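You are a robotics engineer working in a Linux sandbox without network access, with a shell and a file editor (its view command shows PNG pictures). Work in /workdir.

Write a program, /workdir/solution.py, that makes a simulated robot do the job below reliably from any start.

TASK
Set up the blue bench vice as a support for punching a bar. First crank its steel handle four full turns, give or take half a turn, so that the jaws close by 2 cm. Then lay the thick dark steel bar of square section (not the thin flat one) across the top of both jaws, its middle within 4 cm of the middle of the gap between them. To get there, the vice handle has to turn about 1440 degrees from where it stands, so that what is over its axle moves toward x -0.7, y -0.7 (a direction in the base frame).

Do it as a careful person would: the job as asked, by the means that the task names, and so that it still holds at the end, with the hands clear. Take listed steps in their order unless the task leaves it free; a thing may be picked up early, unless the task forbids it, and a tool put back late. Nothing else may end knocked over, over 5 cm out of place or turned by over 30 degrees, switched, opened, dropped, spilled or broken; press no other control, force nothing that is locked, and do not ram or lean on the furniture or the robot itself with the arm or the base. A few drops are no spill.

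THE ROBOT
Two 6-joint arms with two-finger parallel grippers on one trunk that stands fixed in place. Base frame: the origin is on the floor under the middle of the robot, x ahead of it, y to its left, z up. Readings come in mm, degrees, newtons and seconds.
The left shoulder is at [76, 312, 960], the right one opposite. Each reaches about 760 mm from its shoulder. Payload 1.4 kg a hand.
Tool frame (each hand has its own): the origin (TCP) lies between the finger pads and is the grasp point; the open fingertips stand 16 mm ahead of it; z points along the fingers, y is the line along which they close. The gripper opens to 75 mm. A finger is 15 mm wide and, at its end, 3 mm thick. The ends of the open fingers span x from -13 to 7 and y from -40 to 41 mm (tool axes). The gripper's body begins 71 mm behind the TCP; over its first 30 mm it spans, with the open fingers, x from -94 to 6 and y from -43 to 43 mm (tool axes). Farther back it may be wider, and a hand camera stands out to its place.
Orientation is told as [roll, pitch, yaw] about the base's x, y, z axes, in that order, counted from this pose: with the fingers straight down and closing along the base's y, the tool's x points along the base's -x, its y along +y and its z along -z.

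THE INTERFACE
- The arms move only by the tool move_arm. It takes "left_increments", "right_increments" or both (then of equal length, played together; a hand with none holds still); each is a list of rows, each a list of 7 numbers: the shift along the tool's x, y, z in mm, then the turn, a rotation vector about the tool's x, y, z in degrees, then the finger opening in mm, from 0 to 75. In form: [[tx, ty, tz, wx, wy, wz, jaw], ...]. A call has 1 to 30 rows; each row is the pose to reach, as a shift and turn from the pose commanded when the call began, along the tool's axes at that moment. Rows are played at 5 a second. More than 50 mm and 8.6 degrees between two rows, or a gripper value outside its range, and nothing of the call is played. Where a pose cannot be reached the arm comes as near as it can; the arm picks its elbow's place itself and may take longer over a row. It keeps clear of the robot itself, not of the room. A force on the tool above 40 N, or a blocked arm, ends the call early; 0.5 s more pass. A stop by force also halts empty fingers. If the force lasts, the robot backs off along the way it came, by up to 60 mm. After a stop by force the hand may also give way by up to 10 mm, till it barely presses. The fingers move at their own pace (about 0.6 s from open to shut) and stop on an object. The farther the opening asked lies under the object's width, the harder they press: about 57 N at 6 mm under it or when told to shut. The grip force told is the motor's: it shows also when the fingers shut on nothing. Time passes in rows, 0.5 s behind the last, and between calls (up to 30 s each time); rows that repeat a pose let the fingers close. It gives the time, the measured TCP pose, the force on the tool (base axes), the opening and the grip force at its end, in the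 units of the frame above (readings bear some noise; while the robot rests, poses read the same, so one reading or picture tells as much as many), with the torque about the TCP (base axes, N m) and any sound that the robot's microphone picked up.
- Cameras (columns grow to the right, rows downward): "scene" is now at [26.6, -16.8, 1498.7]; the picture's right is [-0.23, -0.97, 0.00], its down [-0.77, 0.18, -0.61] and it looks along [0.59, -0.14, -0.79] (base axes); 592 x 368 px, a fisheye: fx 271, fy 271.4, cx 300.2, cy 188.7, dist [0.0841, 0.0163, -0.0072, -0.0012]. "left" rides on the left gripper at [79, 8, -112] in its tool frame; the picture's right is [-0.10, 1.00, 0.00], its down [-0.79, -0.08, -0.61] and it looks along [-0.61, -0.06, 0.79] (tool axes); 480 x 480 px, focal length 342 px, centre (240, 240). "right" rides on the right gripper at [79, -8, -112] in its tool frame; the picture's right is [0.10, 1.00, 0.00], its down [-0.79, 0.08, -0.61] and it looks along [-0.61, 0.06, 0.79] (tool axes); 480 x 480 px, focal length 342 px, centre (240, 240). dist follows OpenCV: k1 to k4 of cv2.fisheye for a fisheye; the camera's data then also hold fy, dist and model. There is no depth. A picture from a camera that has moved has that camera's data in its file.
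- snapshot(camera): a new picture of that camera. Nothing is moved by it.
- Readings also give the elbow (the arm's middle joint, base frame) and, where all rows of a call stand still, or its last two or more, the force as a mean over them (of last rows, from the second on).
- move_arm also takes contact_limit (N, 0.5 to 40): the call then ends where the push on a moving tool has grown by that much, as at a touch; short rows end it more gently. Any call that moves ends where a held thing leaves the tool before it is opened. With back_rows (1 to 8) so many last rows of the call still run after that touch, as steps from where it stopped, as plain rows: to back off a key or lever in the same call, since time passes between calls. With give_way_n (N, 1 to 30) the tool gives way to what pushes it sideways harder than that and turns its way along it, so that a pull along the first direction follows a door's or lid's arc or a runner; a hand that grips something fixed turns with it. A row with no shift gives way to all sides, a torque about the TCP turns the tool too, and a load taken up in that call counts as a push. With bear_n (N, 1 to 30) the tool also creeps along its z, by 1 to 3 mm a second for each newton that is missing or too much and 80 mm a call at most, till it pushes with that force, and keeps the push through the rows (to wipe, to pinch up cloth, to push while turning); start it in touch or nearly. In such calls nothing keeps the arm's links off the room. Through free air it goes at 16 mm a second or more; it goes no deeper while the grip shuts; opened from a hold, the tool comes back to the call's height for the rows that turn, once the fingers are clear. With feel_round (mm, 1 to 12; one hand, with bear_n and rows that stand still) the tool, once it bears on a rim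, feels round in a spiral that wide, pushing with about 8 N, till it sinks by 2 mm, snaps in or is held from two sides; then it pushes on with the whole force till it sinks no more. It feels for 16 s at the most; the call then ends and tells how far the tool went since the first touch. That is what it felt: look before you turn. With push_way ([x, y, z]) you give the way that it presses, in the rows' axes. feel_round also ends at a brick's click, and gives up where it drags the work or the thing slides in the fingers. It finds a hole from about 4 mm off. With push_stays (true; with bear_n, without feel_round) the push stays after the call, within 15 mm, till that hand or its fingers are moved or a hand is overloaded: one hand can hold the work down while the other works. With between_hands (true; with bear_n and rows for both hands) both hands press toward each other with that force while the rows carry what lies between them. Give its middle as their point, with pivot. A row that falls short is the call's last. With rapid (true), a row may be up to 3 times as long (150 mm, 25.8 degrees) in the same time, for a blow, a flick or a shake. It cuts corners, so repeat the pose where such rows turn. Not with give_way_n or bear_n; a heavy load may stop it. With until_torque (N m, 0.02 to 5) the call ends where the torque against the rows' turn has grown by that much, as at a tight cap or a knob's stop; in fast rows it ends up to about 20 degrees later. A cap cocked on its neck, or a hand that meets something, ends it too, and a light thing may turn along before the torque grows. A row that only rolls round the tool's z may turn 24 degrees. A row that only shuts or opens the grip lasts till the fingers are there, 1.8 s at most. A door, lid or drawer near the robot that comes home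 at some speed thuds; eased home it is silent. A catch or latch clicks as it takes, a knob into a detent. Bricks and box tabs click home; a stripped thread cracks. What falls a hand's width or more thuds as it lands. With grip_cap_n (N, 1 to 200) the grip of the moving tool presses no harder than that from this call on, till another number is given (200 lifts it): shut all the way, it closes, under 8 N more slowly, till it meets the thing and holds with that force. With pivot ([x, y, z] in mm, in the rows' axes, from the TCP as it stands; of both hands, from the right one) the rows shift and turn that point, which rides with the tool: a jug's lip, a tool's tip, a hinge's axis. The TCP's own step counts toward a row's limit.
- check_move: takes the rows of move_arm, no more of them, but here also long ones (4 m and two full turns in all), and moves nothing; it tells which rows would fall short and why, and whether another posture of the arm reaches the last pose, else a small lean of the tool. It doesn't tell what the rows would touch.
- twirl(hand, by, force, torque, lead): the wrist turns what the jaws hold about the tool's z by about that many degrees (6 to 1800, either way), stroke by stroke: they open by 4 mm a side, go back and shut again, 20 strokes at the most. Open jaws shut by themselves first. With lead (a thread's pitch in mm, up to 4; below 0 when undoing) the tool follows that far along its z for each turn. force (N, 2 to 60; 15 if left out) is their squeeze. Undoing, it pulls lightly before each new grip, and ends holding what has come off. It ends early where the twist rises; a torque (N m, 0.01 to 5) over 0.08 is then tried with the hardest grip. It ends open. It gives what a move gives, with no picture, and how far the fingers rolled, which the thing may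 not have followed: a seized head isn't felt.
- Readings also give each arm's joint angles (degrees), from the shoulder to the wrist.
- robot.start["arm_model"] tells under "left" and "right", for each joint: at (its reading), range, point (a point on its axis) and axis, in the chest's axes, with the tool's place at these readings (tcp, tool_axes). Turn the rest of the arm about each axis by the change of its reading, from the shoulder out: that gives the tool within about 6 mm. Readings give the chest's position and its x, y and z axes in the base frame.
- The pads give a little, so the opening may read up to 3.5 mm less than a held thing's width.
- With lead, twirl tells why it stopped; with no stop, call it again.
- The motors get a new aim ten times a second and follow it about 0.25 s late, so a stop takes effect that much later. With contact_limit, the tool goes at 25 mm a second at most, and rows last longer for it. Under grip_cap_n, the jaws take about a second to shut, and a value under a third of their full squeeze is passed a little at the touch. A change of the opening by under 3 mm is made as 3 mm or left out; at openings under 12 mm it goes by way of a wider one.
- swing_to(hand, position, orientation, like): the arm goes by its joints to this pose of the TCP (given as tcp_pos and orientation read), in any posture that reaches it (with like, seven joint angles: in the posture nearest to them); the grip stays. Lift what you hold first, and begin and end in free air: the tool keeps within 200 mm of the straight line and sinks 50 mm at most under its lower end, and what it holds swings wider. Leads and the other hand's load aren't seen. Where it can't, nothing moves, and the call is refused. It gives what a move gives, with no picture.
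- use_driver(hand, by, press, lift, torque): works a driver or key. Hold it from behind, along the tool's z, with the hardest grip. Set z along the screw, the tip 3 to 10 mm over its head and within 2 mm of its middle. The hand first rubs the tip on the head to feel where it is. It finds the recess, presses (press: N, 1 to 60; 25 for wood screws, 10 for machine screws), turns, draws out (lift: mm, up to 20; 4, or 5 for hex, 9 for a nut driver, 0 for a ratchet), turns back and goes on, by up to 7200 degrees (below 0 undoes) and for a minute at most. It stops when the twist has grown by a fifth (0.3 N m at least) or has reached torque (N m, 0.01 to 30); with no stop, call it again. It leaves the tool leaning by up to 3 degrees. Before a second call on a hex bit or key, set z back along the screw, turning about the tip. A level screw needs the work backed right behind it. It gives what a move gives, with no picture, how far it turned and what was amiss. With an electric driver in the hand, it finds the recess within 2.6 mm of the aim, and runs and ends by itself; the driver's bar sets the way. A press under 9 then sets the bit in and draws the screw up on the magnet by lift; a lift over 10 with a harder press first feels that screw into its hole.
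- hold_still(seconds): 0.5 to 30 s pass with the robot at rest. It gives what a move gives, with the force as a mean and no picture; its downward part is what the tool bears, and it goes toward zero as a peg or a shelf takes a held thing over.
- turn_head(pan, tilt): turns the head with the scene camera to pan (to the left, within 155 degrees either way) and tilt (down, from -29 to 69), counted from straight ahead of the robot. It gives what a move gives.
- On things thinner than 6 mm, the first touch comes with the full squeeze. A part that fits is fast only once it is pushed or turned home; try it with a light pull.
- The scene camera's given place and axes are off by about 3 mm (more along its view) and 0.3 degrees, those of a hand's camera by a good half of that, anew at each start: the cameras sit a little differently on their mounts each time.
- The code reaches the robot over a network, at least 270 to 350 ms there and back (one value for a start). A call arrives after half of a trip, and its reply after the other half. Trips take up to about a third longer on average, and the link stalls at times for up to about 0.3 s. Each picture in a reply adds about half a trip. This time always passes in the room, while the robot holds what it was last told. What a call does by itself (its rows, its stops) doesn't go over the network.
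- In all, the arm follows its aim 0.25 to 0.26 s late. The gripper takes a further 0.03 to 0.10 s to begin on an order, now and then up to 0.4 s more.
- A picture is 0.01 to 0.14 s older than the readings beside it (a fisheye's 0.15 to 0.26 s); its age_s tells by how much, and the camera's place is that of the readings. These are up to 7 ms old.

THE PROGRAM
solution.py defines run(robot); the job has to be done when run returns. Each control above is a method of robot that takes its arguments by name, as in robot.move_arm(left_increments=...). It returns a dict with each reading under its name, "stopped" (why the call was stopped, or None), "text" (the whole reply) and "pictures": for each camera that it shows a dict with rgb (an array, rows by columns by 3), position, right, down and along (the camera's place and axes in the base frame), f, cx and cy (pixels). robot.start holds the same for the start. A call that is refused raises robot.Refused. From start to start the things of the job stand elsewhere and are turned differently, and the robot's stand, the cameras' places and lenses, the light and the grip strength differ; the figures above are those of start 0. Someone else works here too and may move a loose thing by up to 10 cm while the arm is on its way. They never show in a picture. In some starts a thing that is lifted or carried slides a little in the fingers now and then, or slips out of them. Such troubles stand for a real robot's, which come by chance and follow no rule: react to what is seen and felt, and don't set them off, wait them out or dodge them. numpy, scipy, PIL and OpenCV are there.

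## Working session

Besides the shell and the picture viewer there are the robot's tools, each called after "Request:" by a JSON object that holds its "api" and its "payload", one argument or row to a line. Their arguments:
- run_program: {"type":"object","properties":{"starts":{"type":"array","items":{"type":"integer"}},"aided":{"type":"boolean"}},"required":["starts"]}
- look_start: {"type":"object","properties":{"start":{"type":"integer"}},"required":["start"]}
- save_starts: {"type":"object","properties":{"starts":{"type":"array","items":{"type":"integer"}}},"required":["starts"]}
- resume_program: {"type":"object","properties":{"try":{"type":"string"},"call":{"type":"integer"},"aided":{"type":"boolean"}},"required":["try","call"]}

Start 0 reads:
time: 0.0
left_tcp_pos: [249.9, 479.8, 1007.2]
left_orientation: [0.7, 0.0, 0.3]
left_force: [1.0, 0.3, -0.2]
left_ft_torque: [0.0, -0.01, 0.01]
left_opening: 75.0
left_grasp_force: 0.0
left_joint angles: [-37.2, 4.8, 0.0, 93.3, 81.4, 90.6, -37.0]
left_elbow: [93.9, 325.9, 1223.1]
right_tcp_pos: [257.5, -88.8, 1009.5]
right_orientation: [0.3, -0.1, 0.2]
right_force: [-0.1, -0.2, -0.5]
right_ft_torque: [0.01, -0.04, 0.01]
right_opening: 75.0
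right_grasp_force: 0.0
right_joint angles: [41.1, 10.8, 0.0, 86.0, 83.0, 89.8, 40.8]
right_elbow: [111.9, -254.1, 1219.0]
chest position: [0.1, 0.0, 960.1]
chest axes: [[1.0, 0.0, 0.0], [0.0, 1.0, 0.0], [0.0, 0.0, 1.0]]
head pan, tilt: [-13.1, 52.6]
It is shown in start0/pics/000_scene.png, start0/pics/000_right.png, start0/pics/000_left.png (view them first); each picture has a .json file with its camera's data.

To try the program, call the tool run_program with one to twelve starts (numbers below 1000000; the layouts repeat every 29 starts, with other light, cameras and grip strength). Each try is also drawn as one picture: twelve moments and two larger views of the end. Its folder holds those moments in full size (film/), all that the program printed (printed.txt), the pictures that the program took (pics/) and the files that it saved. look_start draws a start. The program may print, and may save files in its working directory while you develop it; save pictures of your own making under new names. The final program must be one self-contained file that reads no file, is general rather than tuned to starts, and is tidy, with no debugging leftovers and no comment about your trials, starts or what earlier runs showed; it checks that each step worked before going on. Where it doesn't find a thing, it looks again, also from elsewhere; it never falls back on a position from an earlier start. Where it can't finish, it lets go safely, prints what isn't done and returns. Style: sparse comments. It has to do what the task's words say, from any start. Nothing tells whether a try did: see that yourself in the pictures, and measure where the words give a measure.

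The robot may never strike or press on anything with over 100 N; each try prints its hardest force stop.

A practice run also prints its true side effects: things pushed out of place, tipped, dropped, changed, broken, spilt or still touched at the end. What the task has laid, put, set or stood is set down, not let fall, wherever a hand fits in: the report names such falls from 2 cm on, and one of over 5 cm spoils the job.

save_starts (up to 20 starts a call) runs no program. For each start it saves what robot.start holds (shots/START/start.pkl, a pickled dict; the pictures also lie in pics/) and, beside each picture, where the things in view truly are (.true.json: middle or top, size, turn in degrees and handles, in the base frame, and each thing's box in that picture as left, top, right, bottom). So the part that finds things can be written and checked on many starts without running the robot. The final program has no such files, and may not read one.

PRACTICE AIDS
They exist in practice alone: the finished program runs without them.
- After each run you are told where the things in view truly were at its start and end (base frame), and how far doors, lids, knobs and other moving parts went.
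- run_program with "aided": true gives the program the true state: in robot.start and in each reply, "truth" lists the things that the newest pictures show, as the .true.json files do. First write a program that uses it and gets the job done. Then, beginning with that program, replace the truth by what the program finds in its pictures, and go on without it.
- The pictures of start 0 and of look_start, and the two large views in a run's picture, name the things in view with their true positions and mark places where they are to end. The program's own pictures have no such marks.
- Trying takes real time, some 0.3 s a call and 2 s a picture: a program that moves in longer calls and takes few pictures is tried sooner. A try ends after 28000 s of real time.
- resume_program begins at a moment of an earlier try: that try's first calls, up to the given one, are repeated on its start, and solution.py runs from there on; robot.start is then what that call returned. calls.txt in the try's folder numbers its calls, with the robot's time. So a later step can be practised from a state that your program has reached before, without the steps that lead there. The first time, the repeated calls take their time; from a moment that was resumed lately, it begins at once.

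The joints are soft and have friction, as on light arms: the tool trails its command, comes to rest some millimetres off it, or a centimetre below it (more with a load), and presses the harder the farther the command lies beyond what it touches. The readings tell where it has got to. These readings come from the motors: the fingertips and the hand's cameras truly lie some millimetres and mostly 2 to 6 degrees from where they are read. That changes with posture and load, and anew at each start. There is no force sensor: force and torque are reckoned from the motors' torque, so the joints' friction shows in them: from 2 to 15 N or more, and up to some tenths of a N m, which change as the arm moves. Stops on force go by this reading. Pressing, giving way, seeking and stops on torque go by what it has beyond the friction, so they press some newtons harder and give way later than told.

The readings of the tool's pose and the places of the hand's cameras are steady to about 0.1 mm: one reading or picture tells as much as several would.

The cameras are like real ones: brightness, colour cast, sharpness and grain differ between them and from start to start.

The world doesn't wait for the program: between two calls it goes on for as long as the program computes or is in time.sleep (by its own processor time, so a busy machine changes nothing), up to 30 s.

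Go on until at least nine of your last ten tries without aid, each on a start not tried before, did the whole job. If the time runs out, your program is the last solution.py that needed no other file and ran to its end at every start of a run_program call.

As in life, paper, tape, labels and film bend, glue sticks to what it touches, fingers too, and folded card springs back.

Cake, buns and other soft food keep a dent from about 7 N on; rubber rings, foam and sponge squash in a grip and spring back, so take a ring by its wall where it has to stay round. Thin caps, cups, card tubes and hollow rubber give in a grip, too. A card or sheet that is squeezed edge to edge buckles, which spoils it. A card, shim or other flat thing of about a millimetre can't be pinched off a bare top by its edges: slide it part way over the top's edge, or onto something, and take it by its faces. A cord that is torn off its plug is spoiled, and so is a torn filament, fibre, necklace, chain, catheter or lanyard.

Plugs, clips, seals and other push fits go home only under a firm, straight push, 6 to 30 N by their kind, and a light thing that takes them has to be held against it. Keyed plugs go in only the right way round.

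```bash
cd /workdir; ls -laR . | head -50; cat start0/pics/*.json; nproc; free -g; python3 -V; pip list 2>/dev/null
```

```text
.:
total 16
drwxr-xr-x  4 agent agent 4096 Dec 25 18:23 .
drwxr-xr-x 22 root  root  4096 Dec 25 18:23 ..
drwxr-xr-x  2 agent agent 4096 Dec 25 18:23 pics
drwxr-xr-x  3 agent agent 4096 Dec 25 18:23 start0

./pics:
total 8
drwxr-xr-x 2 agent agent 4096 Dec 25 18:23 .
drwxr-xr-x 4 agent agent 4096 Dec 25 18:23 ..

./start0:
total 12
drwxr-xr-x 3 agent agent 4096 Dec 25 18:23 .
drwxr-xr-x 4 agent agent 4096 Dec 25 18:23 ..
drwxr-xr-x 2 agent agent 4096 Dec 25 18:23 pics

./start0/pics:
total 1152
drwxr-xr-x 2 agent agent   4096 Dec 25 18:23 .
drwxr-xr-x 3 agent agent   4096 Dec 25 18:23 ..
-rw-r--r-- 1 agent agent    196 Jan  1  1970 000_left.json
-rw-r--r-- 1 agent agent 361353 Jan  1  1970 000_left.png
-rw-r--r-- 1 agent agent    193 Jan  1  1970 000_right.json
-rw-r--r-- 1 agent agent 402214 Jan  1  1970 000_right.png
-rw-r--r-- 1 agent agent    273 Jan  1  1970 000_scene.json
-rw-r--r-- 1 agent agent 386683 Jan  1  1970 000_scene.png
{"position": [170.7, 486.1, 1119.3], "right": [0.091, 0.9957, 0.0144], "down": [0.7881, -0.0809, 0.6102], "along": [0.6088, -0.0442, -0.7922], "f": 341.5, "cx": 240.0, "cy": 240.0, "age_s": 0.119}{"position": [178.7, -97.4, 1122.6], "right": [-0.1033, 0.9946, 0.0073], "down": [0.7865, 0.0772, 0.6127], "along": [0.6088, 0.069, -0.7903], "f": 341.5, "cx": 240.0, "cy": 240.0, "age_s": 0.1}{"position": [26.6, -16.8, 1498.7], "right": [-0.2259, -0.9742, 0.0], "down": [-0.7741, 0.1795, -0.6071], "along": [0.5914, -0.1371, -0.7946], "f": 271.0, "cx": 300.2, "cy": 188.7, "fy": 271.4, "dist": [0.0841, 0.0163, -0.0072, -0.0012], "model": "fisheye", "age_s": 0.191}2
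               total        used        free      shared  buff/cache   available
Mem:               3           0           3           0           0           3
Swap:              0           0           0
Python 3.13.15
```

View /workdir/start0/pics/000_scene.png

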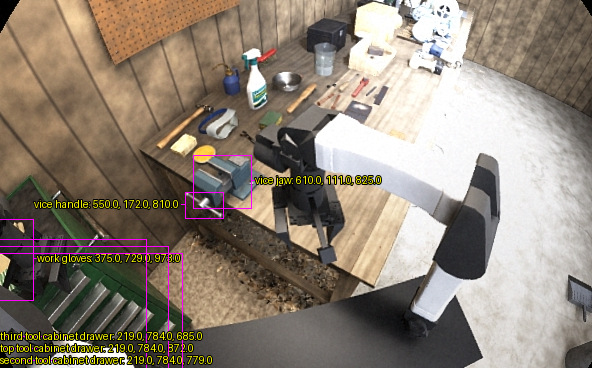

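View /workdir/start0/pics/000_right.png

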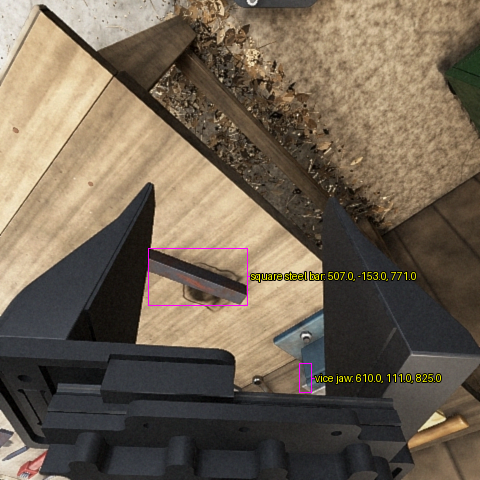

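View /workdir/start0/pics/000_left.png

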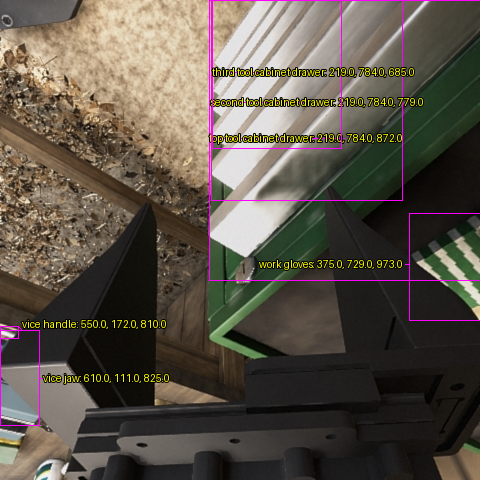

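Request:
{"api": "save_starts", "payload": {
  "starts": [0,1,2,3,4,5,6,7,8,9,10,11,12,13,14,15,16,17,18,19]
}}

```text
shots/0: start.pkl, pics/000_scene.true.json, pics/000_right.true.json, pics/000_left.true.json
shots/1: start.pkl, pics/000_scene.true.json, pics/000_right.true.json, pics/000_left.true.json
shots/2: start.pkl, pics/000_scene.true.json, pics/000_right.true.json, pics/000_left.true.json
shots/3: start.pkl, pics/000_scene.true.json, pics/000_right.true.json, pics/000_left.true.json
shots/4: start.pkl, pics/000_scene.true.json, pics/000_right.true.json, pics/000_left.true.json
shots/5: start.pkl, pics/000_scene.true.json, pics/000_right.true.json, pics/000_left.true.json
shots/6: start.pkl, pics/000_scene.true.json, pics/000_right.true.json, pics/000_left.true.json
shots/7: start.pkl, pics/000_scene.true.json, pics/000_right.true.json, pics/000_left.true.json
shots/8: start.pkl, pics/000_scene.true.json, pics/000_right.true.json, pics/000_left.true.json
shots/9: start.pkl, pics/000_scene.true.json, pics/000_right.true.json, pics/000_left.true.json
shots/10: start.pkl, pics/000_scene.true.json, pics/000_right.true.json, pics/000_left.true.json
shots/11: start.pkl, pics/000_scene.true.json, pics/000_right.true.json, pics/000_left.true.json
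shots/12: start.pkl, pics/000_scene.true.json, pics/000_right.true.json, pics/000_left.true.json
shots/13: start.pkl, pics/000_scene.true.json, pics/000_right.true.json, pics/000_left.true.json
shots/14: start.pkl, pics/000_scene.true.json, pics/000_right.true.json, pics/000_left.true.json
shots/15: start.pkl, pics/000_scene.true.json, pics/000_right.true.json, pics/000_left.true.json
shots/16: start.pkl, pics/000_scene.true.json, pics/000_right.true.json, pics/000_left.true.json
shots/17: start.pkl, pics/000_scene.true.json, pics/000_right.true.json, pics/000_left.true.json
shots/18: start.pkl, pics/000_scene.true.json, pics/000_right.true.json, pics/000_left.true.json
shots/19: start.pkl, pics/000_scene.true.json, pics/000_right.true.json, pics/000_left.true.json
```

Request:
{"api": "look_start", "payload": {
  "start": 1
}}

```text
time: 0.0
left_tcp_pos: [235.0, 491.5, 1008.1]
left_orientation: [0.7, 0.2, 0.3]
left_force: [0.5, 0.6, -0.2]
left_ft_torque: [0.0, -0.02, 0.02]
left_opening: 75.0
left_grasp_force: 0.1
left_joint angles: [-40.8, 4.0, 0.0, 94.1, 81.5, 90.6, -40.6]
left_elbow: [89.0, 324.9, 1223.1]
right_tcp_pos: [261.2, -82.4, 1009.3]
right_orientation: [-0.1, -0.4, 0.2]
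right_force: [0.7, -0.1, 0.1]
right_ft_torque: [0.0, 0.03, -0.01]
right_opening: 75.0
right_grasp_force: 0.1
right_joint angles: [41.8, 12.4, 0.0, 84.0, 83.3, 90.4, 41.6]
right_elbow: [117.2, -249.0, 1218.1]
chest position: [0.1, 0.0, 960.1]
chest axes: [[1.0, 0.0004, 0.0], [-0.0004, 1.0, 0.0], [0.0, 0.0, 1.0]]
head pan, tilt: [16.8, 42.6]
pictures: runs/002_start1/pics/000_scene.png, runs/002_start1/pics/000_right.png, runs/002_start1/pics/000_left.png
```

Request:
{"api": "save_starts", "payload": {
  "starts": [20,21,22,23,24,25,26,27,28,29,30,31,32,33,34,35,36,37,38,39]
}}

```text
shots/20: start.pkl, pics/000_scene.true.json, pics/000_right.true.json, pics/000_left.true.json
shots/21: start.pkl, pics/000_scene.true.json, pics/000_right.true.json, pics/000_left.true.json
shots/22: start.pkl, pics/000_scene.true.json, pics/000_right.true.json, pics/000_left.true.json
shots/23: start.pkl, pics/000_scene.true.json, pics/000_right.true.json, pics/000_left.true.json
shots/24: start.pkl, pics/000_scene.true.json, pics/000_right.true.json, pics/000_left.true.json
shots/25: start.pkl, pics/000_scene.true.json, pics/000_right.true.json, pics/000_left.true.json
shots/26: start.pkl, pics/000_scene.true.json, pics/000_right.true.json, pics/000_left.true.json
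shots/27: start.pkl, pics/000_scene.true.json, pics/000_right.true.json, pics/000_left.true.json
shots/28: start.pkl, pics/000_scene.true.json, pics/000_right.true.json, pics/000_left.true.json
shots/29: start.pkl, pics/000_scene.true.json, pics/000_right.true.json, pics/000_left.true.json
shots/30: start.pkl, pics/000_scene.true.json, pics/000_right.true.json, pics/000_left.true.json
shots/31: start.pkl, pics/000_scene.true.json, pics/000_right.true.json, pics/000_left.true.json
shots/32: start.pkl, pics/000_scene.true.json, pics/000_right.true.json, pics/000_left.true.json
shots/33: start.pkl, pics/000_scene.true.json, pics/000_right.true.json, pics/000_left.true.json
shots/34: start.pkl, pics/000_scene.true.json, pics/000_right.true.json, pics/000_left.true.json
shots/35: start.pkl, pics/000_scene.true.json, pics/000_right.true.json, pics/000_left.true.json
shots/36: start.pkl, pics/000_scene.true.json, pics/000_right.true.json, pics/000_left.true.json
shots/37: start.pkl, pics/000_scene.true.json, pics/000_right.true.json, pics/000_left.true.json
shots/38: start.pkl, pics/000_scene.true.json, pics/000_right.true.json, pics/000_left.true.json
shots/39: start.pkl, pics/000_scene.true.json, pics/000_right.true.json, pics/000_left.true.json
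```

```bash
cd /workdir; ls shots/0 shots/0/pics; cat shots/0/pics/*.true.json; python3 -c "
import pickle
d=pickle.load(open('shots/0/start.pkl','rb'))
for k,v in d.items():
    if k=='pictures':
        for c,p in v.items(): print(c,{a:(b if a!='rgb' else b.shape) for a,b in p.items()})
    else: print(k,repr(v))
"; python3 -c "
import numpy, scipy, cv2, PIL; print(numpy.__version__, scipy.__version__, cv2.__version__, PIL.__version__)
import importlib
for m in ['matplotlib','sklearn','skimage','torch','numba','mujoco']:
    try: importlib.import_module(m); print(m,'ok')
    except Exception as e: print(m,'no')
"; which gcc g++ cc
```

```text
shots/0:
pics
start.pkl

shots/0/pics:
000_left.json
000_left.png
000_left.true.json
000_right.json
000_right.png
000_right.true.json
000_scene.json
000_scene.png
000_scene.true.json
{"time_s": 0.0, "things": [{"name": "vice handle", "centre": [550.0, 172.0, 810.0], "handles": [[548.0, 173.0, 810.0]], "moves": "turns", "axis": [0.71, -0.71, 0.0], "pivot": [563.0, 158.0, 810.0], "now": -0.0, "shut_open": [0.0, 2448.0], "box": [0, 326, 18, 338]}, {"name": "square steel bar", "centre": [507.0, -153.0, 771.0], "size": [150.0, 22.0, 22.0], "yaw": 62.0, "tilt": 0, "foot_top_z": [760.0, 782.0]}, {"name": "vice jaw", "centre": [610.0, 111.0, 825.0], "moves": "slides", "axis": [0.71, -0.71, 0.0], "now": -0.0, "shut_open": [0.0, 34.0], "box": [0, 330, 39, 425]}, {"name": "work gloves", "centre": [375.0, 729.0, 973.0], "size": [270.0, 161.0, 26.0], "yaw": 35.0, "tilt": 0, "foot_top_z": [960.0, 986.0], "box": [409, 213, 480, 320]}, {"name": "top tool cabinet drawer", "centre": [219.0, 784.0, 872.0], "handles": [[103.0, 669.0, 912.0]], "moves": "slides", "axis": [-0.71, -0.71, 0.0], "now": 0.0, "shut_open": [0.0, 375.0], "box": [209, 0, 480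, 280]}, {"name": "second tool cabinet drawer", "centre": [219.0, 784.0, 779.0], "handles": [[103.0, 669.0, 819.0]], "moves": "slides", "axis": [-0.71, -0.71, 0.0], "now": 0.0, "shut_open": [0.0, 375.0], "box": [211, 0, 402, 200]}, {"name": "third tool cabinet drawer", "centre": [219.0, 784.0, 685.0], "handles": [[103.0, 669.0, 725.0]], "moves": "slides", "axis": [-0.71, -0.71, 0.0], "now": 0.0, "shut_open": [0.0, 375.0], "box": [212, 0, 341, 148]}]}{"time_s": 0.0, "things": [{"name": "vice handle", "centre": [550.0, 172.0, 810.0], "handles": [[548.0, 173.0, 810.0]], "moves": "turns", "axis": [0.71, -0.71, 0.0], "pivot": [563.0, 158.0, 810.0], "now": -0.0, "shut_open": [0.0, 2448.0]}, {"name": "square steel bar", "centre": [507.0, -153.0, 771.0], "size": [150.0, 22.0, 22.0], "yaw": 62.0, "tilt": 0, "foot_top_z": [760.0, 782.0], "box": [148, 248, 247, 305]}, {"name": "vice jaw", "centre": [610.0, 111.0, 825.0], "moves": "slides", "axis": [0.71, -0.71, 0.0], "now": -0.0, "shut_open": [0.0, 34.0], "box": [299, 363, 311, 392]}, {"name": "work gloves", "centre": [375.0, 729.0, 973.0], "size": [270.0, 161.0, 26.0], "yaw": 35.0, "tilt": 0, "foot_top_z": [960.0, 986.0]}, {"name": "top tool cabinet drawer", "centre": [219.0, 784.0, 872.0], "handles": [[103.0, 669.0, 912.0]], "moves": "slides", "axis": [-0.71, -0.71, 0.0], "now": 0.0, "shut_open": [0.0, 375.0]}, {"name": "second tool cabinet drawer", "centre": [219.0, 784.0, 779.0], "handles": [[103.0, 669.0, 819.0]], "moves": "slides", "axis": [-0.71, -0.71, 0.0], "now": 0.0, "shut_open": [0.0, 375.0]}, {"name": "third tool cabinet drawer", "centre": [219.0, 784.0, 685.0], "handles": [[103.0, 669.0, 725.0]], "moves": "slides", "axis": [-0.71, -0.71, 0.0], "now": 0.0, "shut_open": [0.0, 375.0]}]}{"time_s": 0.0, "things": [{"name":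 "vice handle", "centre": [550.0, 172.0, 810.0], "handles": [[548.0, 173.0, 810.0]], "moves": "turns", "axis": [0.71, -0.71, 0.0], "pivot": [563.0, 158.0, 810.0], "now": -0.0, "shut_open": [0.0, 2448.0], "box": [185, 192, 223, 218]}, {"name": "square steel bar", "centre": [507.0, -153.0, 771.0], "size": [150.0, 22.0, 22.0], "yaw": 62.0, "tilt": 0, "foot_top_z": [760.0, 782.0]}, {"name": "vice jaw", "centre": [610.0, 111.0, 825.0], "moves": "slides", "axis": [0.71, -0.71, 0.0], "now": -0.0, "shut_open": [0.0, 34.0], "box": [193, 155, 251, 208]}, {"name": "work gloves", "centre": [375.0, 729.0, 973.0], "size": [270.0, 161.0, 26.0], "yaw": 35.0, "tilt": 0, "foot_top_z": [960.0, 986.0], "box": [-12, 219, 33, 300]}, {"name": "top tool cabinet drawer", "centre": [219.0, 784.0, 872.0], "handles": [[103.0, 669.0, 912.0]], "moves": "slides", "axis": [-0.71, -0.71, 0.0], "now": 0.0, "shut_open": [0.0, 375.0], "box": [-41, 239, 146, 463]}, {"name": "second tool cabinet drawer", "centre": [219.0, 784.0, 779.0], "handles": [[103.0, 669.0, 819.0]], "moves": "slides", "axis": [-0.71, -0.71, 0.0], "now": 0.0, "shut_open": [0.0, 375.0], "box": [-40, 246, 168, 487]}, {"name": "third tool cabinet drawer", "centre": [219.0, 784.0, 685.0], "handles": [[103.0, 669.0, 725.0]], "moves": "slides", "axis": [-0.71, -0.71, 0.0], "now": 0.0, "shut_open": [0.0, 375.0], "box": [-39, 253, 182, 497]}]}stopped None
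text 'time: 0.0\nleft_tcp_pos: [249.9, 479.8, 1007.2]\nleft_orientation: [0.7, 0.0, 0.3]\nleft_force: [1.0, 0.3, -0.2]\nleft_ft_torque: [0.0, -0.01, 0.01]\nleft_opening: 75.0\nleft_grasp_force: 0.0\nleft_joint angles: [-37.2, 4.8, 0.0, 93.3, 81.4, 90.6, -37.0]\nleft_elbow: [93.9, 325.9, 1223.1]\nright_tcp_pos: [257.5, -88.8, 1009.5]\nright_orientation: [0.3, -0.1, 0.2]\nright_force: [-0.1, -0.2, -0.5]\nright_ft_torque: [0.01, -0.04, 0.01]\nright_opening: 75.0\nright_grasp_force: 0.0\nright_joint angles: [41.1, 10.8, 0.0, 86.0, 83.0, 89.8, 40.8]\nright_elbow: [111.9, -254.1, 1219.0]\nchest position: [0.1, 0.0, 960.1]\nchest axes: [[1.0, 0.0, 0.0], [0.0, 1.0, 0.0], [0.0, 0.0, 1.0]]\nhead pan, tilt: [-13.1, 52.6]'
time 0.0
left_tcp_pos [249.9, 479.8, 1007.2]
left_orientation [0.7, 0.0, 0.3]
left_force [1.0, 0.3, -0.2]
left_ft_torque [0.0, -0.01, 0.01]
left_opening 75.0
left_grasp_force 0.0
left_joint angles [-37.2, 4.8, 0.0, 93.3, 81.4, 90.6, -37.0]
left_elbow [93.9, 325.9, 1223.1]
right_tcp_pos [257.5, -88.8, 1009.5]
right_orientation [0.3, -0.1, 0.2]
right_force [-0.1, -0.2, -0.5]
right_ft_torque [0.01, -0.04, 0.01]
right_opening 75.0
right_grasp_force 0.0
right_joint angles [41.1, 10.8, 0.0, 86.0, 83.0, 89.8, 40.8]
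right_elbow [111.9, -254.1, 1219.0]
chest position [0.1, 0.0, 960.1]
chest axes [[1.0, 0.0, 0.0], [0.0, 1.0, 0.0], [0.0, 0.0, 1.0]]
head pan, tilt [-13.1, 52.6]
scene {'position': array([  26.6,  -16.8, 1498.7]), 'right': array([-0.2259, -0.9742,  0.    ]), 'down': array([-0.7741,  0.1795, -0.6071]), 'along': array([ 0.5914, -0.1371, -0.7946]), 'f': 271.0, 'cx': 300.2, 'cy': 188.7, 'fy': 271.4, 'dist': array([ 0.0841,  0.0163, -0.0072, -0.0012]), 'model': 'fisheye', 'age_s': 0.191, 'rgb': (368, 592, 3)}
right {'position': array([ 178.7,  -97.4, 1122.6]), 'right': array([-0.1033,  0.9946,  0.0073]), 'down': array([0.7865, 0.0772, 0.6127]), 'along': array([ 0.6088,  0.069 , -0.7903]), 'f': 341.5, 'cx': 240.0, 'cy': 240.0, 'age_s': 0.1, 'rgb': (480, 480, 3)}
left {'position': array([ 170.7,  486.1, 1119.3]), 'right': array([0.091 , 0.9957, 0.0144]), 'down': array([ 0.7881, -0.0809,  0.6102]), 'along': array([ 0.6088, -0.0442, -0.7922]), 'f': 341.5, 'cx': 240.0, 'cy': 240.0, 'age_s': 0.119, 'rgb': (480, 480, 3)}
arm_model {'left': {'at': [-37.25, 4.84, 0.0, 93.35, 81.39, 90.58, -36.99], 'range': [[-148.0, 173.0], [-88.0, 118.0], [0.0, 0.0], [2.0, 175.0], [-88.0, 88.0], [2.0, 178.0], [-118.0, 118.0]], 'point': [[60.0, 300.0, -40.9], [75.9, 312.1, 0.0], [75.9, 312.1, 0.0], [93.7, 325.6, 263.1], [293.5, 477.5, 287.6], [325.4, 501.8, 213.9], [293.9, 478.3, 178.3]], 'axis': [[0.0, 0.0, -1.0], [-0.6053, 0.796, 0.0], [0.0, 0.0, 0.0], [-0.6053, 0.796, 0.0], [-0.6053, 0.796, 0.0], [0.796, 0.6053, 0.0075], [0.0002, -0.0126, 0.9999]], 'slides': [False, False, False, False, False, False, False], 'tcp': [249.9, 479.8, 47.3], 'tool_axes': [[-1.0, -0.0046, 0.0002], [-0.0046, 0.9999, 0.0126], [-0.0002, 0.0126, -0.9999]]}, 'right': {'at': [41.08, 10.82, 0.0, 85.96, 82.98, 89.8, 40.84], 'range':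 [[-148.0, 173.0], [-88.0, 118.0], [0.0, 0.0], [2.0, 175.0], [-88.0, 88.0], [2.0, 178.0], [-118.0, 118.0]], 'point': [[60.0, -300.0, -40.9], [75.1, -286.8, 0.0], [75.1, -286.8, 0.0], [112.4, -254.3, 259.3], [301.2, -89.7, 289.9], [331.2, -63.6, 216.1], [301.4, -89.4, 180.6]], 'axis': [[0.0, 0.0, 1.0], [-0.6571, 0.7538, 0.0], [0.0, 0.0, 0.0], [-0.6571, 0.7538, 0.0], [-0.6571, 0.7538, 0.0], [-0.7538, -0.6571, -0.0042], [0.0009, 0.0054, -1.0]], 'slides': [False, False, False, False, False, False, False], 'tcp': [257.6, -88.8, 49.6], 'tool_axes': [[-1.0, -0.0041, -0.0009], [-0.0041, 1.0, 0.0054], [0.0009, 0.0054, -1.0]]}}
2.3.5 1.16.1 4.12.0 12.3.0
matplotlib no
sklearn no
skimage no
torch no
numba no
mujoco okwhich: no gcc in (/usr/local/sbin:/usr/local/bin:/usr/sbin:/usr/bin:/sbin:/bin)
which: no g++ in (/usr/local/sbin:/usr/local/bin:/usr/sbin:/usr/bin:/sbin:/bin)
which: no cc in (/usr/local/sbin:/usr/local/bin:/usr/sbin:/usr/bin:/sbin:/bin)
```

View /workdir/runs/002_start1/pics/000_scene.png

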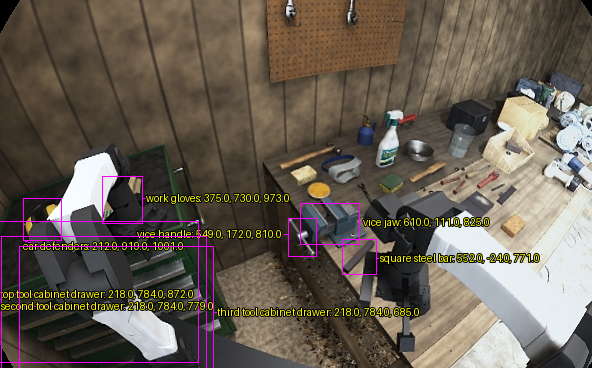

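```bash
cd /workdir; cat > tab.py <<'E'
import json,pickle,glob
names=set()
for s in range(40):
    t=json.load(open(f'shots/{s}/pics/000_scene.true.json'))['things']
    d=pickle.load(open(f'shots/{s}/start.pkl','rb'))
    T={x['name']:x for x in t}
    names|=set(T)
    h=T.get('vice handle',{}); b=T.get('square steel bar',{}); j=T.get('vice jaw',{})
    print(s,h.get('centre'),h.get('handles'),h.get('axis'),h.get('pivot'),h.get('now'),j.get('centre'),'|',b.get('centre'),b.get('size'),b.get('yaw'),'|',d['head pan, tilt'],d['right_tcp_pos'],d['left_tcp_pos'], [ (k,v['centre'],v.get('size'),v.get('yaw')) for k,v in T.items() if 'bar' in k and 'square' not in k])
print(names)
E
python3 tab.py
```

```text
0 [550.0, 172.0, 810.0] [[548.0, 173.0, 810.0]] [0.71, -0.71, 0.0] [563.0, 158.0, 810.0] -0.0 [610.0, 111.0, 825.0] | [507.0, -153.0, 771.0] [150.0, 22.0, 22.0] 62.0 | [-13.1, 52.6] [257.5, -88.8, 1009.5] [249.9, 479.8, 1007.2] []
1 [549.0, 172.0, 810.0] [[548.0, 173.0, 810.0]] [0.71, -0.71, 0.0] [563.0, 159.0, 810.0] -0.0 [610.0, 111.0, 825.0] | [552.0, -24.0, 771.0] [150.0, 22.0, 22.0] 153.0 | [16.8, 42.6] [261.2, -82.4, 1009.3] [235.0, 491.5, 1008.1] []
2 [479.0, 172.0, 810.0] [[477.0, 173.0, 810.0]] [0.71, -0.71, 0.0] [492.0, 159.0, 810.0] -0.0 [539.0, 111.0, 825.0] | [557.0, -98.0, 771.0] [150.0, 22.0, 22.0] -151.0 | [1.2, 30.4] [255.7, -96.6, 1008.8] [242.2, 485.5, 1007.3] []
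3 [550.0, 172.0, 810.0] [[548.0, 173.0, 810.0]] [0.71, -0.71, 0.0] [563.0, 158.0, 810.0] -0.0 [610.0, 111.0, 825.0] | [575.0, -40.0, 771.0] [150.0, 22.0, 22.0] -65.0 | [5.7, 36.6] [266.7, -55.8, 1010.0] [237.0, 489.6, 1008.3] []
4 [514.0, 137.0, 810.0] [[513.0, 138.0, 810.0]] [0.71, -0.71, 0.0] [527.0, 123.0, 810.0] -0.0 [575.0, 76.0, 825.0] | [570.0, -132.0, 771.0] [150.0, 22.0, 22.0] 54.0 | [27.7, 62.4] [255.2, -97.0, 1008.9] [252.3, 471.0, 1007.3] []
5 [549.0, 172.0, 810.0] [[548.0, 173.0, 810.0]] [0.71, -0.71, 0.0] [563.0, 159.0, 810.0] -0.0 [610.0, 111.0, 825.0] | [543.0, -104.0, 771.0] [150.0, 22.0, 22.0] -53.0 | [-4.1, 50.2] [264.3, -64.1, 1009.7] [325.1, 225.9, 1009.2] []
6 [550.0, 172.0, 810.0] [[548.0, 173.0, 810.0]] [0.71, -0.71, 0.0] [563.0, 158.0, 810.0] -0.0 [610.0, 111.0, 825.0] | [452.0, -93.0, 771.0] [150.0, 22.0, 22.0] -89.0 | [27.1, 58.4] [258.9, -84.9, 1009.5] [282.8, 179.1, 1009.3] []
7 [585.0, 136.0, 810.0] [[583.0, 138.0, 810.0]] [0.71, -0.71, 0.0] [598.0, 123.0, 810.0] -0.0 [646.0, 76.0, 825.0] | [511.0, -180.0, 771.0] [150.0, 22.0, 22.0] -30.0 | [-4.8, 49.1] [259.7, -86.4, 1009.5] [259.6, 468.2, 1008.5] []
8 [514.0, 137.0, 810.0] [[513.0, 138.0, 810.0]] [0.71, -0.71, 0.0] [527.0, 123.0, 810.0] -0.0 [575.0, 76.0, 825.0] | [513.0, -71.0, 771.0] [150.0, 22.0, 22.0] 162.0 | [3.7, 68.8] [265.1, -59.0, 1009.6] [281.0, 177.5, 1008.7] []
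9 [585.0, 136.0, 810.0] [[583.0, 138.0, 810.0]] [0.71, -0.71, 0.0] [598.0, 123.0, 810.0] -0.0 [646.0, 76.0, 825.0] | [506.0, -203.0, 771.0] [150.0, 22.0, 22.0] 67.0 | [-9.2, 47.2] [259.1, -86.3, 1009.4] [300.9, 141.3, 1010.0] []
10 [510.0, -267.0, 810.0] [[510.0, -265.0, 810.0]] [0.0, -1.0, 0.0] [510.0, -286.0, 810.0] -0.0 [510.0, -353.0, 825.0] | [297.0, -384.0, 771.0] [150.0, 22.0, 22.0] 157.0 | [-52.3, 68.8] [247.0, -305.6, 1008.5] [305.7, 300.1, 1009.7] []
11 [585.0, 136.0, 810.0] [[583.0, 138.0, 810.0]] [0.71, -0.71, 0.0] [598.0, 123.0, 810.0] -0.0 [646.0, 76.0, 825.0] | [556.0, -216.0, 771.0] [150.0, 22.0, 22.0] 102.0 | [-23.8, 50.4] [306.2, -128.3, 1009.0] [291.1, 159.1, 1009.2] []
12 [479.0, 172.0, 810.0] [[477.0, 173.0, 810.0]] [0.71, -0.71, 0.0] [492.0, 159.0, 810.0] -0.0 [539.0, 111.0, 825.0] | [442.0, -112.0, 771.0] [150.0, 22.0, 22.0] 88.0 | [-1.7, 44.2] [262.0, -79.8, 1009.3] [320.7, 231.4, 1009.1] []
13 [550.0, 172.0, 810.0] [[548.0, 173.0, 810.0]] [0.71, -0.71, 0.0] [563.0, 158.0, 810.0] -0.0 [610.0, 111.0, 825.0] | [453.0, -282.0, 771.0] [150.0, 22.0, 22.0] 0.0 | [-7.0, 45.3] [251.3, -106.7, 1029.9] [263.3, 465.2, 1008.0] []
14 [510.0, -217.0, 810.0] [[510.0, -215.0, 810.0]] [0.0, -1.0, 0.0] [510.0, -236.0, 810.0] -0.0 [510.0, -303.0, 825.0] | [232.0, -390.0, 771.0] [150.0, 22.0, 22.0] -74.0 | [-8.0, 68.8] [296.1, -320.7, 1009.2] [305.7, 300.4, 1009.8] []
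15 [549.0, 101.0, 810.0] [[548.0, 103.0, 810.0]] [0.71, -0.71, 0.0] [563.0, 88.0, 810.0] -0.0 [610.0, 41.0, 825.0] | [534.0, -272.0, 771.0] [150.0, 22.0, 22.0] -29.0 | [-32.3, 61.7] [281.1, -180.6, 1009.8] [274.1, 446.4, 1007.6] []
16 [585.0, 137.0, 810.0] [[583.0, 138.0, 810.0]] [0.71, -0.71, 0.0] [598.0, 123.0, 810.0] -0.0 [646.0, 76.0, 825.0] | [588.0, -160.0, 771.0] [150.0, 22.0, 22.0] -15.0 | [1.0, 46.4] [308.2, -129.7, 1009.3] [289.6, 168.0, 1009.2] []
17 [549.0, 172.0, 810.0] [[548.0, 173.0, 810.0]] [0.71, -0.71, 0.0] [563.0, 159.0, 810.0] -0.0 [610.0, 111.0, 825.0] | [572.0, -41.0, 771.0] [150.0, 22.0, 22.0] -12.0 | [22.4, 32.6] [269.1, -49.5, 1009.4] [237.5, 488.8, 1006.1] []
18 [514.0, 136.0, 810.0] [[513.0, 138.0, 810.0]] [0.71, -0.71, 0.0] [528.0, 123.0, 810.0] -0.0 [575.0, 76.0, 825.0] | [513.0, -223.0, 771.0] [150.0, 22.0, 22.0] 117.0 | [-19.0, 68.8] [256.7, -90.4, 1009.0] [261.6, 460.5, 1007.3] []
19 [585.0, 207.0, 810.0] [[583.0, 209.0, 810.0]] [0.71, -0.71, 0.0] [598.0, 194.0, 810.0] -0.0 [646.0, 146.0, 825.0] | [663.0, -8.0, 771.0] [150.0, 22.0, 22.0] 128.0 | [-19.6, 68.8] [266.4, -55.4, 1009.7] [277.6, 184.6, 1009.5] []
20 [585.0, 137.0, 810.0] [[583.0, 138.0, 810.0]] [0.71, -0.71, 0.0] [598.0, 123.0, 810.0] -0.0 [646.0, 76.0, 825.0] | [545.0, -206.0, 771.0] [150.0, 22.0, 22.0] 4.0 | [13.2, 62.1] [296.6, -157.5, 1012.6] [259.5, 462.4, 1007.3] []
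21 [549.0, 172.0, 810.0] [[548.0, 173.0, 810.0]] [0.71, -0.71, 0.0] [563.0, 159.0, 810.0] -0.0 [610.0, 111.0, 825.0] | [512.0, -211.0, 771.0] [150.0, 22.0, 22.0] 103.0 | [-27.0, 48.0] [304.4, -134.8, 1009.2] [254.9, 473.1, 1008.0] []
22 [585.0, 136.0, 810.0] [[583.0, 138.0, 810.0]] [0.71, -0.71, 0.0] [598.0, 123.0, 810.0] -0.0 [646.0, 76.0, 825.0] | [569.0, -190.0, 771.0] [150.0, 22.0, 22.0] -125.0 | [-14.2, 45.0] [308.9, -130.1, 1009.7] [261.2, 466.9, 1008.2] []
23 [620.0, 101.0, 810.0] [[619.0, 103.0, 810.0]] [0.71, -0.71, 0.0] [634.0, 88.0, 810.0] -0.0 [681.0, 41.0, 825.0] | [557.0, -230.0, 771.0] [150.0, 22.0, 22.0] 168.0 | [-0.7, 68.8] [293.7, -160.0, 1009.3] [269.1, 452.7, 1008.2] []
24 [585.0, 136.0, 810.0] [[583.0, 138.0, 810.0]] [0.71, -0.71, 0.0] [598.0, 123.0, 810.0] -0.0 [646.0, 76.0, 825.0] | [596.0, -230.0, 771.0] [150.0, 22.0, 22.0] 113.0 | [-28.3, 32.5] [258.2, -89.7, 1009.4] [264.7, 461.9, 1008.4] []
25 [549.0, 172.0, 810.0] [[548.0, 173.0, 810.0]] [0.71, -0.71, 0.0] [563.0, 159.0, 810.0] -0.0 [610.0, 111.0, 825.0] | [486.0, -139.0, 771.0] [150.0, 22.0, 22.0] -131.0 | [5.6, 51.5] [265.1, -61.8, 1009.7] [247.2, 480.1, 1008.7] []
26 [479.0, 172.0, 810.0] [[477.0, 173.0, 810.0]] [0.71, -0.71, 0.0] [492.0, 158.0, 810.0] -0.0 [540.0, 111.0, 825.0] | [415.0, -98.0, 771.0] [150.0, 22.0, 22.0] -65.0 | [-6.5, 59.2] [258.4, -90.3, 1009.8] [240.0, 488.7, 1008.1] []
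27 [317.0, 510.0, 810.0] [[315.0, 510.0, 810.0]] [1.0, 0.0, 0.0] [336.0, 510.0, 810.0] -0.0 [403.0, 510.0, 825.0] | [490.0, 241.0, 771.0] [150.0, 22.0, 22.0] -180.0 | [38.5, 64.7] [397.2, -303.2, 884.3] [302.0, 374.3, 1009.6] []
28 [479.0, 172.0, 810.0] [[477.0, 173.0, 810.0]] [0.71, -0.71, 0.0] [492.0, 159.0, 810.0] -0.0 [539.0, 111.0, 825.0] | [489.0, -36.0, 771.0] [150.0, 22.0, 22.0] 164.0 | [-26.0, 42.3] [268.0, -47.9, 1009.8] [233.1, 492.6, 1008.3] []
29 [549.0, 172.0, 810.0] [[548.0, 173.0, 810.0]] [0.71, -0.71, 0.0] [563.0, 159.0, 810.0] -0.0 [610.0, 111.0, 825.0] | [507.0, -153.0, 771.0] [150.0, 22.0, 22.0] 62.0 | [-25.5, 60.9] [305.1, -133.8, 1009.5] [282.0, 179.3, 1009.3] []
30 [549.0, 172.0, 810.0] [[548.0, 173.0, 810.0]] [0.71, -0.71, 0.0] [563.0, 159.0, 810.0] -0.0 [610.0, 111.0, 825.0] | [552.0, -24.0, 771.0] [150.0, 22.0, 22.0] 153.0 | [15.8, 42.2] [264.3, -71.4, 1009.5] [234.8, 491.4, 1007.8] []
31 [479.0, 172.0, 810.0] [[477.0, 173.0, 810.0]] [0.71, -0.71, 0.0] [492.0, 159.0, 810.0] -0.0 [539.0, 111.0, 825.0] | [557.0, -98.0, 771.0] [150.0, 22.0, 22.0] -151.0 | [-18.6, 58.8] [268.4, -52.4, 1009.4] [242.2, 485.6, 1007.0] []
32 [550.0, 172.0, 810.0] [[548.0, 173.0, 810.0]] [0.71, -0.71, 0.0] [563.0, 158.0, 810.0] -0.0 [610.0, 111.0, 825.0] | [575.0, -40.0, 771.0] [150.0, 22.0, 22.0] -65.0 | [-1.1, 54.6] [267.2, -51.4, 1010.1] [237.4, 489.9, 1008.3] []
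33 [514.0, 137.0, 810.0] [[513.0, 138.0, 810.0]] [0.71, -0.71, 0.0] [527.0, 123.0, 810.0] -0.0 [575.0, 76.0, 825.0] | [570.0, -132.0, 771.0] [150.0, 22.0, 22.0] 54.0 | [-28.3, 68.8] [260.6, -82.0, 1009.0] [284.0, 172.7, 1009.4] []
34 [550.0, 172.0, 810.0] [[548.0, 173.0, 810.0]] [0.71, -0.71, 0.0] [563.0, 158.0, 810.0] -0.0 [610.0, 111.0, 825.0] | [543.0, -105.0, 771.0] [150.0, 22.0, 22.0] -53.0 | [25.5, 60.4] [263.1, -74.4, 1009.7] [243.6, 482.9, 1007.5] []
35 [550.0, 172.0, 810.0] [[548.0, 173.0, 810.0]] [0.71, -0.71, 0.0] [563.0, 158.0, 810.0] -0.0 [610.0, 111.0, 825.0] | [452.0, -93.0, 771.0] [150.0, 22.0, 22.0] -89.0 | [-2.8, 37.5] [256.8, -91.0, 1009.6] [322.4, 226.9, 1009.4] []
36 [585.0, 137.0, 810.0] [[583.0, 138.0, 810.0]] [0.71, -0.71, 0.0] [598.0, 123.0, 810.0] -0.0 [646.0, 76.0, 825.0] | [511.0, -179.0, 771.0] [150.0, 22.0, 22.0] -30.0 | [-1.5, 37.1] [300.1, -153.7, 1012.6] [297.3, 150.0, 1009.4] []
37 [514.0, 136.0, 810.0] [[513.0, 138.0, 810.0]] [0.71, -0.71, 0.0] [528.0, 123.0, 810.0] -0.0 [575.0, 76.0, 825.0] | [513.0, -71.0, 771.0] [150.0, 22.0, 22.0] 162.0 | [-28.2, 40.5] [254.8, -99.4, 1009.4] [285.3, 171.0, 1009.5] []
38 [585.0, 137.0, 810.0] [[583.0, 138.0, 810.0]] [0.71, -0.71, 0.0] [598.0, 123.0, 810.0] -0.0 [646.0, 76.0, 825.0] | [506.0, -203.0, 771.0] [150.0, 22.0, 22.0] 67.0 | [13.0, 50.6] [304.5, -142.2, 1013.0] [305.3, 135.0, 1009.9] []
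39 [510.0, -267.0, 810.0] [[510.0, -265.0, 810.0]] [0.0, -1.0, 0.0] [510.0, -286.0, 810.0] -0.0 [510.0, -353.0, 825.0] | [297.0, -384.0, 771.0] [150.0, 22.0, 22.0] 157.0 | [-45.0, 43.2] [265.5, -291.0, 1009.0] [305.8, 298.0, 1010.2] []
{'top tool cabinet drawer', 'square steel bar', 'vice handle', 'third tool cabinet drawer', 'work gloves', 'second tool cabinet drawer', 'vice jaw', 'ear defenders'}
```

```bash
cd /workdir; cat > mont.py <<'E'
import pickle,numpy as np,cv2,sys
from PIL import Image
def mont(ims,cols):
    h,w=ims[0].shape[:2]
    rows=(len(ims)+cols-1)//cols
    M=np.zeros((rows*h,cols*w,3),np.uint8)
    for i,im in enumerate(ims): M[i//cols*h:(i//cols+1)*h,i%cols*w:(i%cols+1)*w]=im
    return M
if __name__=='__main__':
  for k,rg in enumerate([range(0,12),range(12,24),range(24,36)]):
    ims=[]
    for s in rg:
        d=pickle.load(open(f'shots/{s}/start.pkl','rb'))
        im=d['pictures']['scene']['rgb'].copy()
        cv2.putText(im,str(s),(10,30),0,1,(255,255,0),2)
        ims.append(im)
    Image.fromarray(mont(ims,3)).save(f'pics/m{k}.png')
E
python3 mont.py
```

```text
(no output)
```

View /workdir/pics/m0.png

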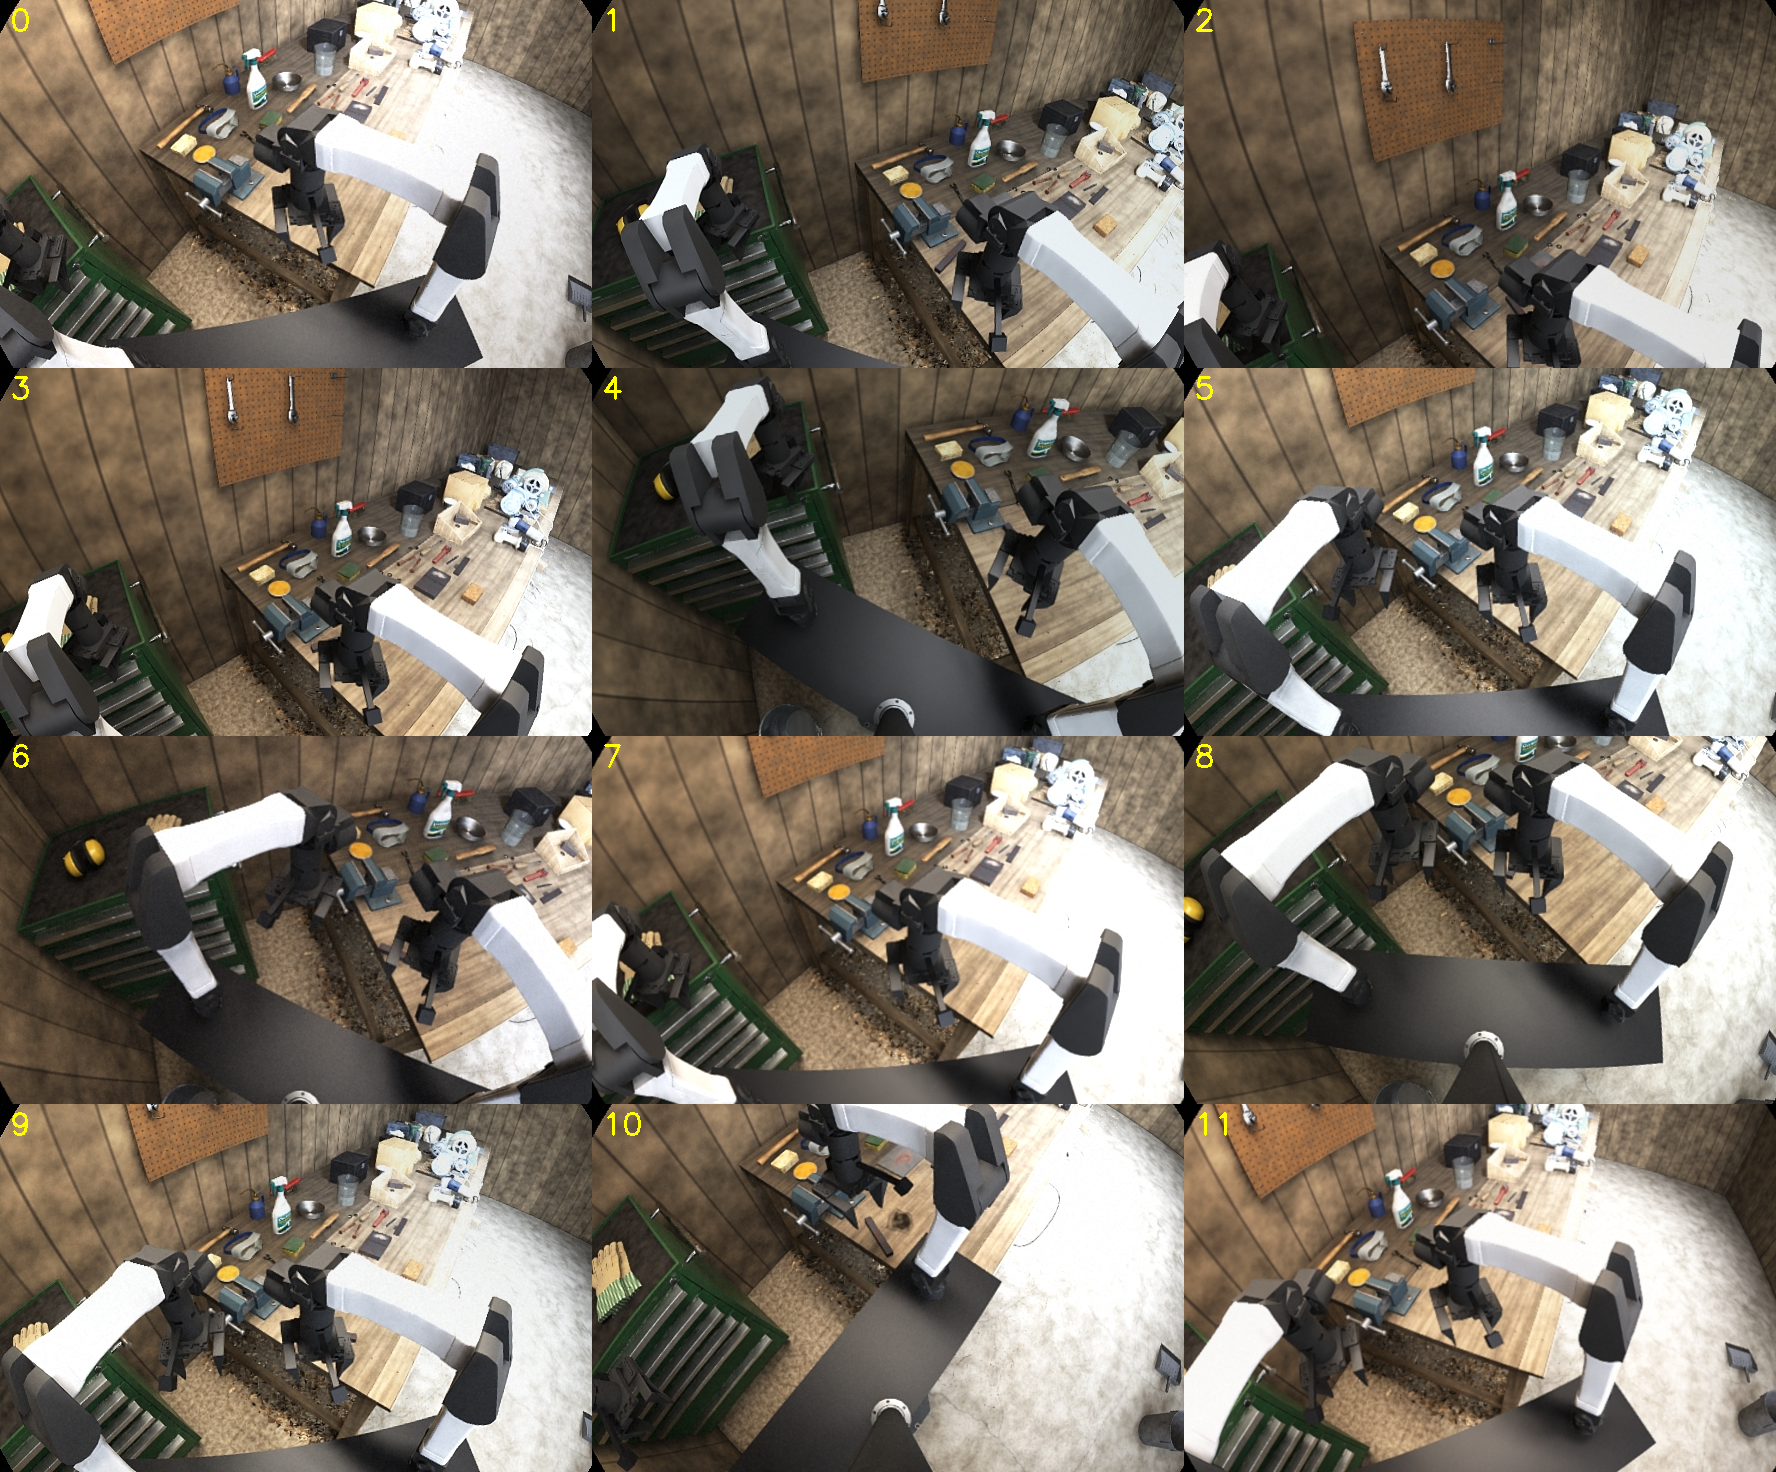

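```bash
cd /workdir; cat > z.py <<'E'
import pickle,numpy as np,cv2,json
from PIL import Image
from mont import mont
ims=[]
for s in range(30):
    d=pickle.load(open(f'shots/{s}/start.pkl','rb'))
    t={x['name']:x for x in json.load(open(f'shots/{s}/pics/000_scene.true.json'))['things']}
    b=t['vice jaw'].get('box',[200,100,260,160]); cx=(b[0]+b[2])//2; cy=(b[1]+b[3])//2+10
    im=cv2.copyMakeBorder(d['pictures']['scene']['rgb'],100,100,100,100,0)
    c=im[cy+100-50:cy+150,cx+50:cx+150]
    c=cv2.resize(c,None,fx=3,fy=3,interpolation=cv2.INTER_CUBIC)
    cv2.putText(c,str(s),(10,30),0,1,(255,255,0),2)
    ims.append(c)
Image.fromarray(mont(ims,6)).save('pics/z.png')
ims=[]
for s in [10,14,27]:
    d=pickle.load(open(f'shots/{s}/start.pkl','rb'))
    for c in ['scene','left','right']:
        im=np.zeros((480,592,3),np.uint8); r=d['pictures'][c]['rgb']; im[:r.shape[0],:r.shape[1]]=r; ims.append(im)
Image.fromarray(mont(ims,3)).save('pics/z2.png')
E
python3 z.py
```

```text
(no output)
```

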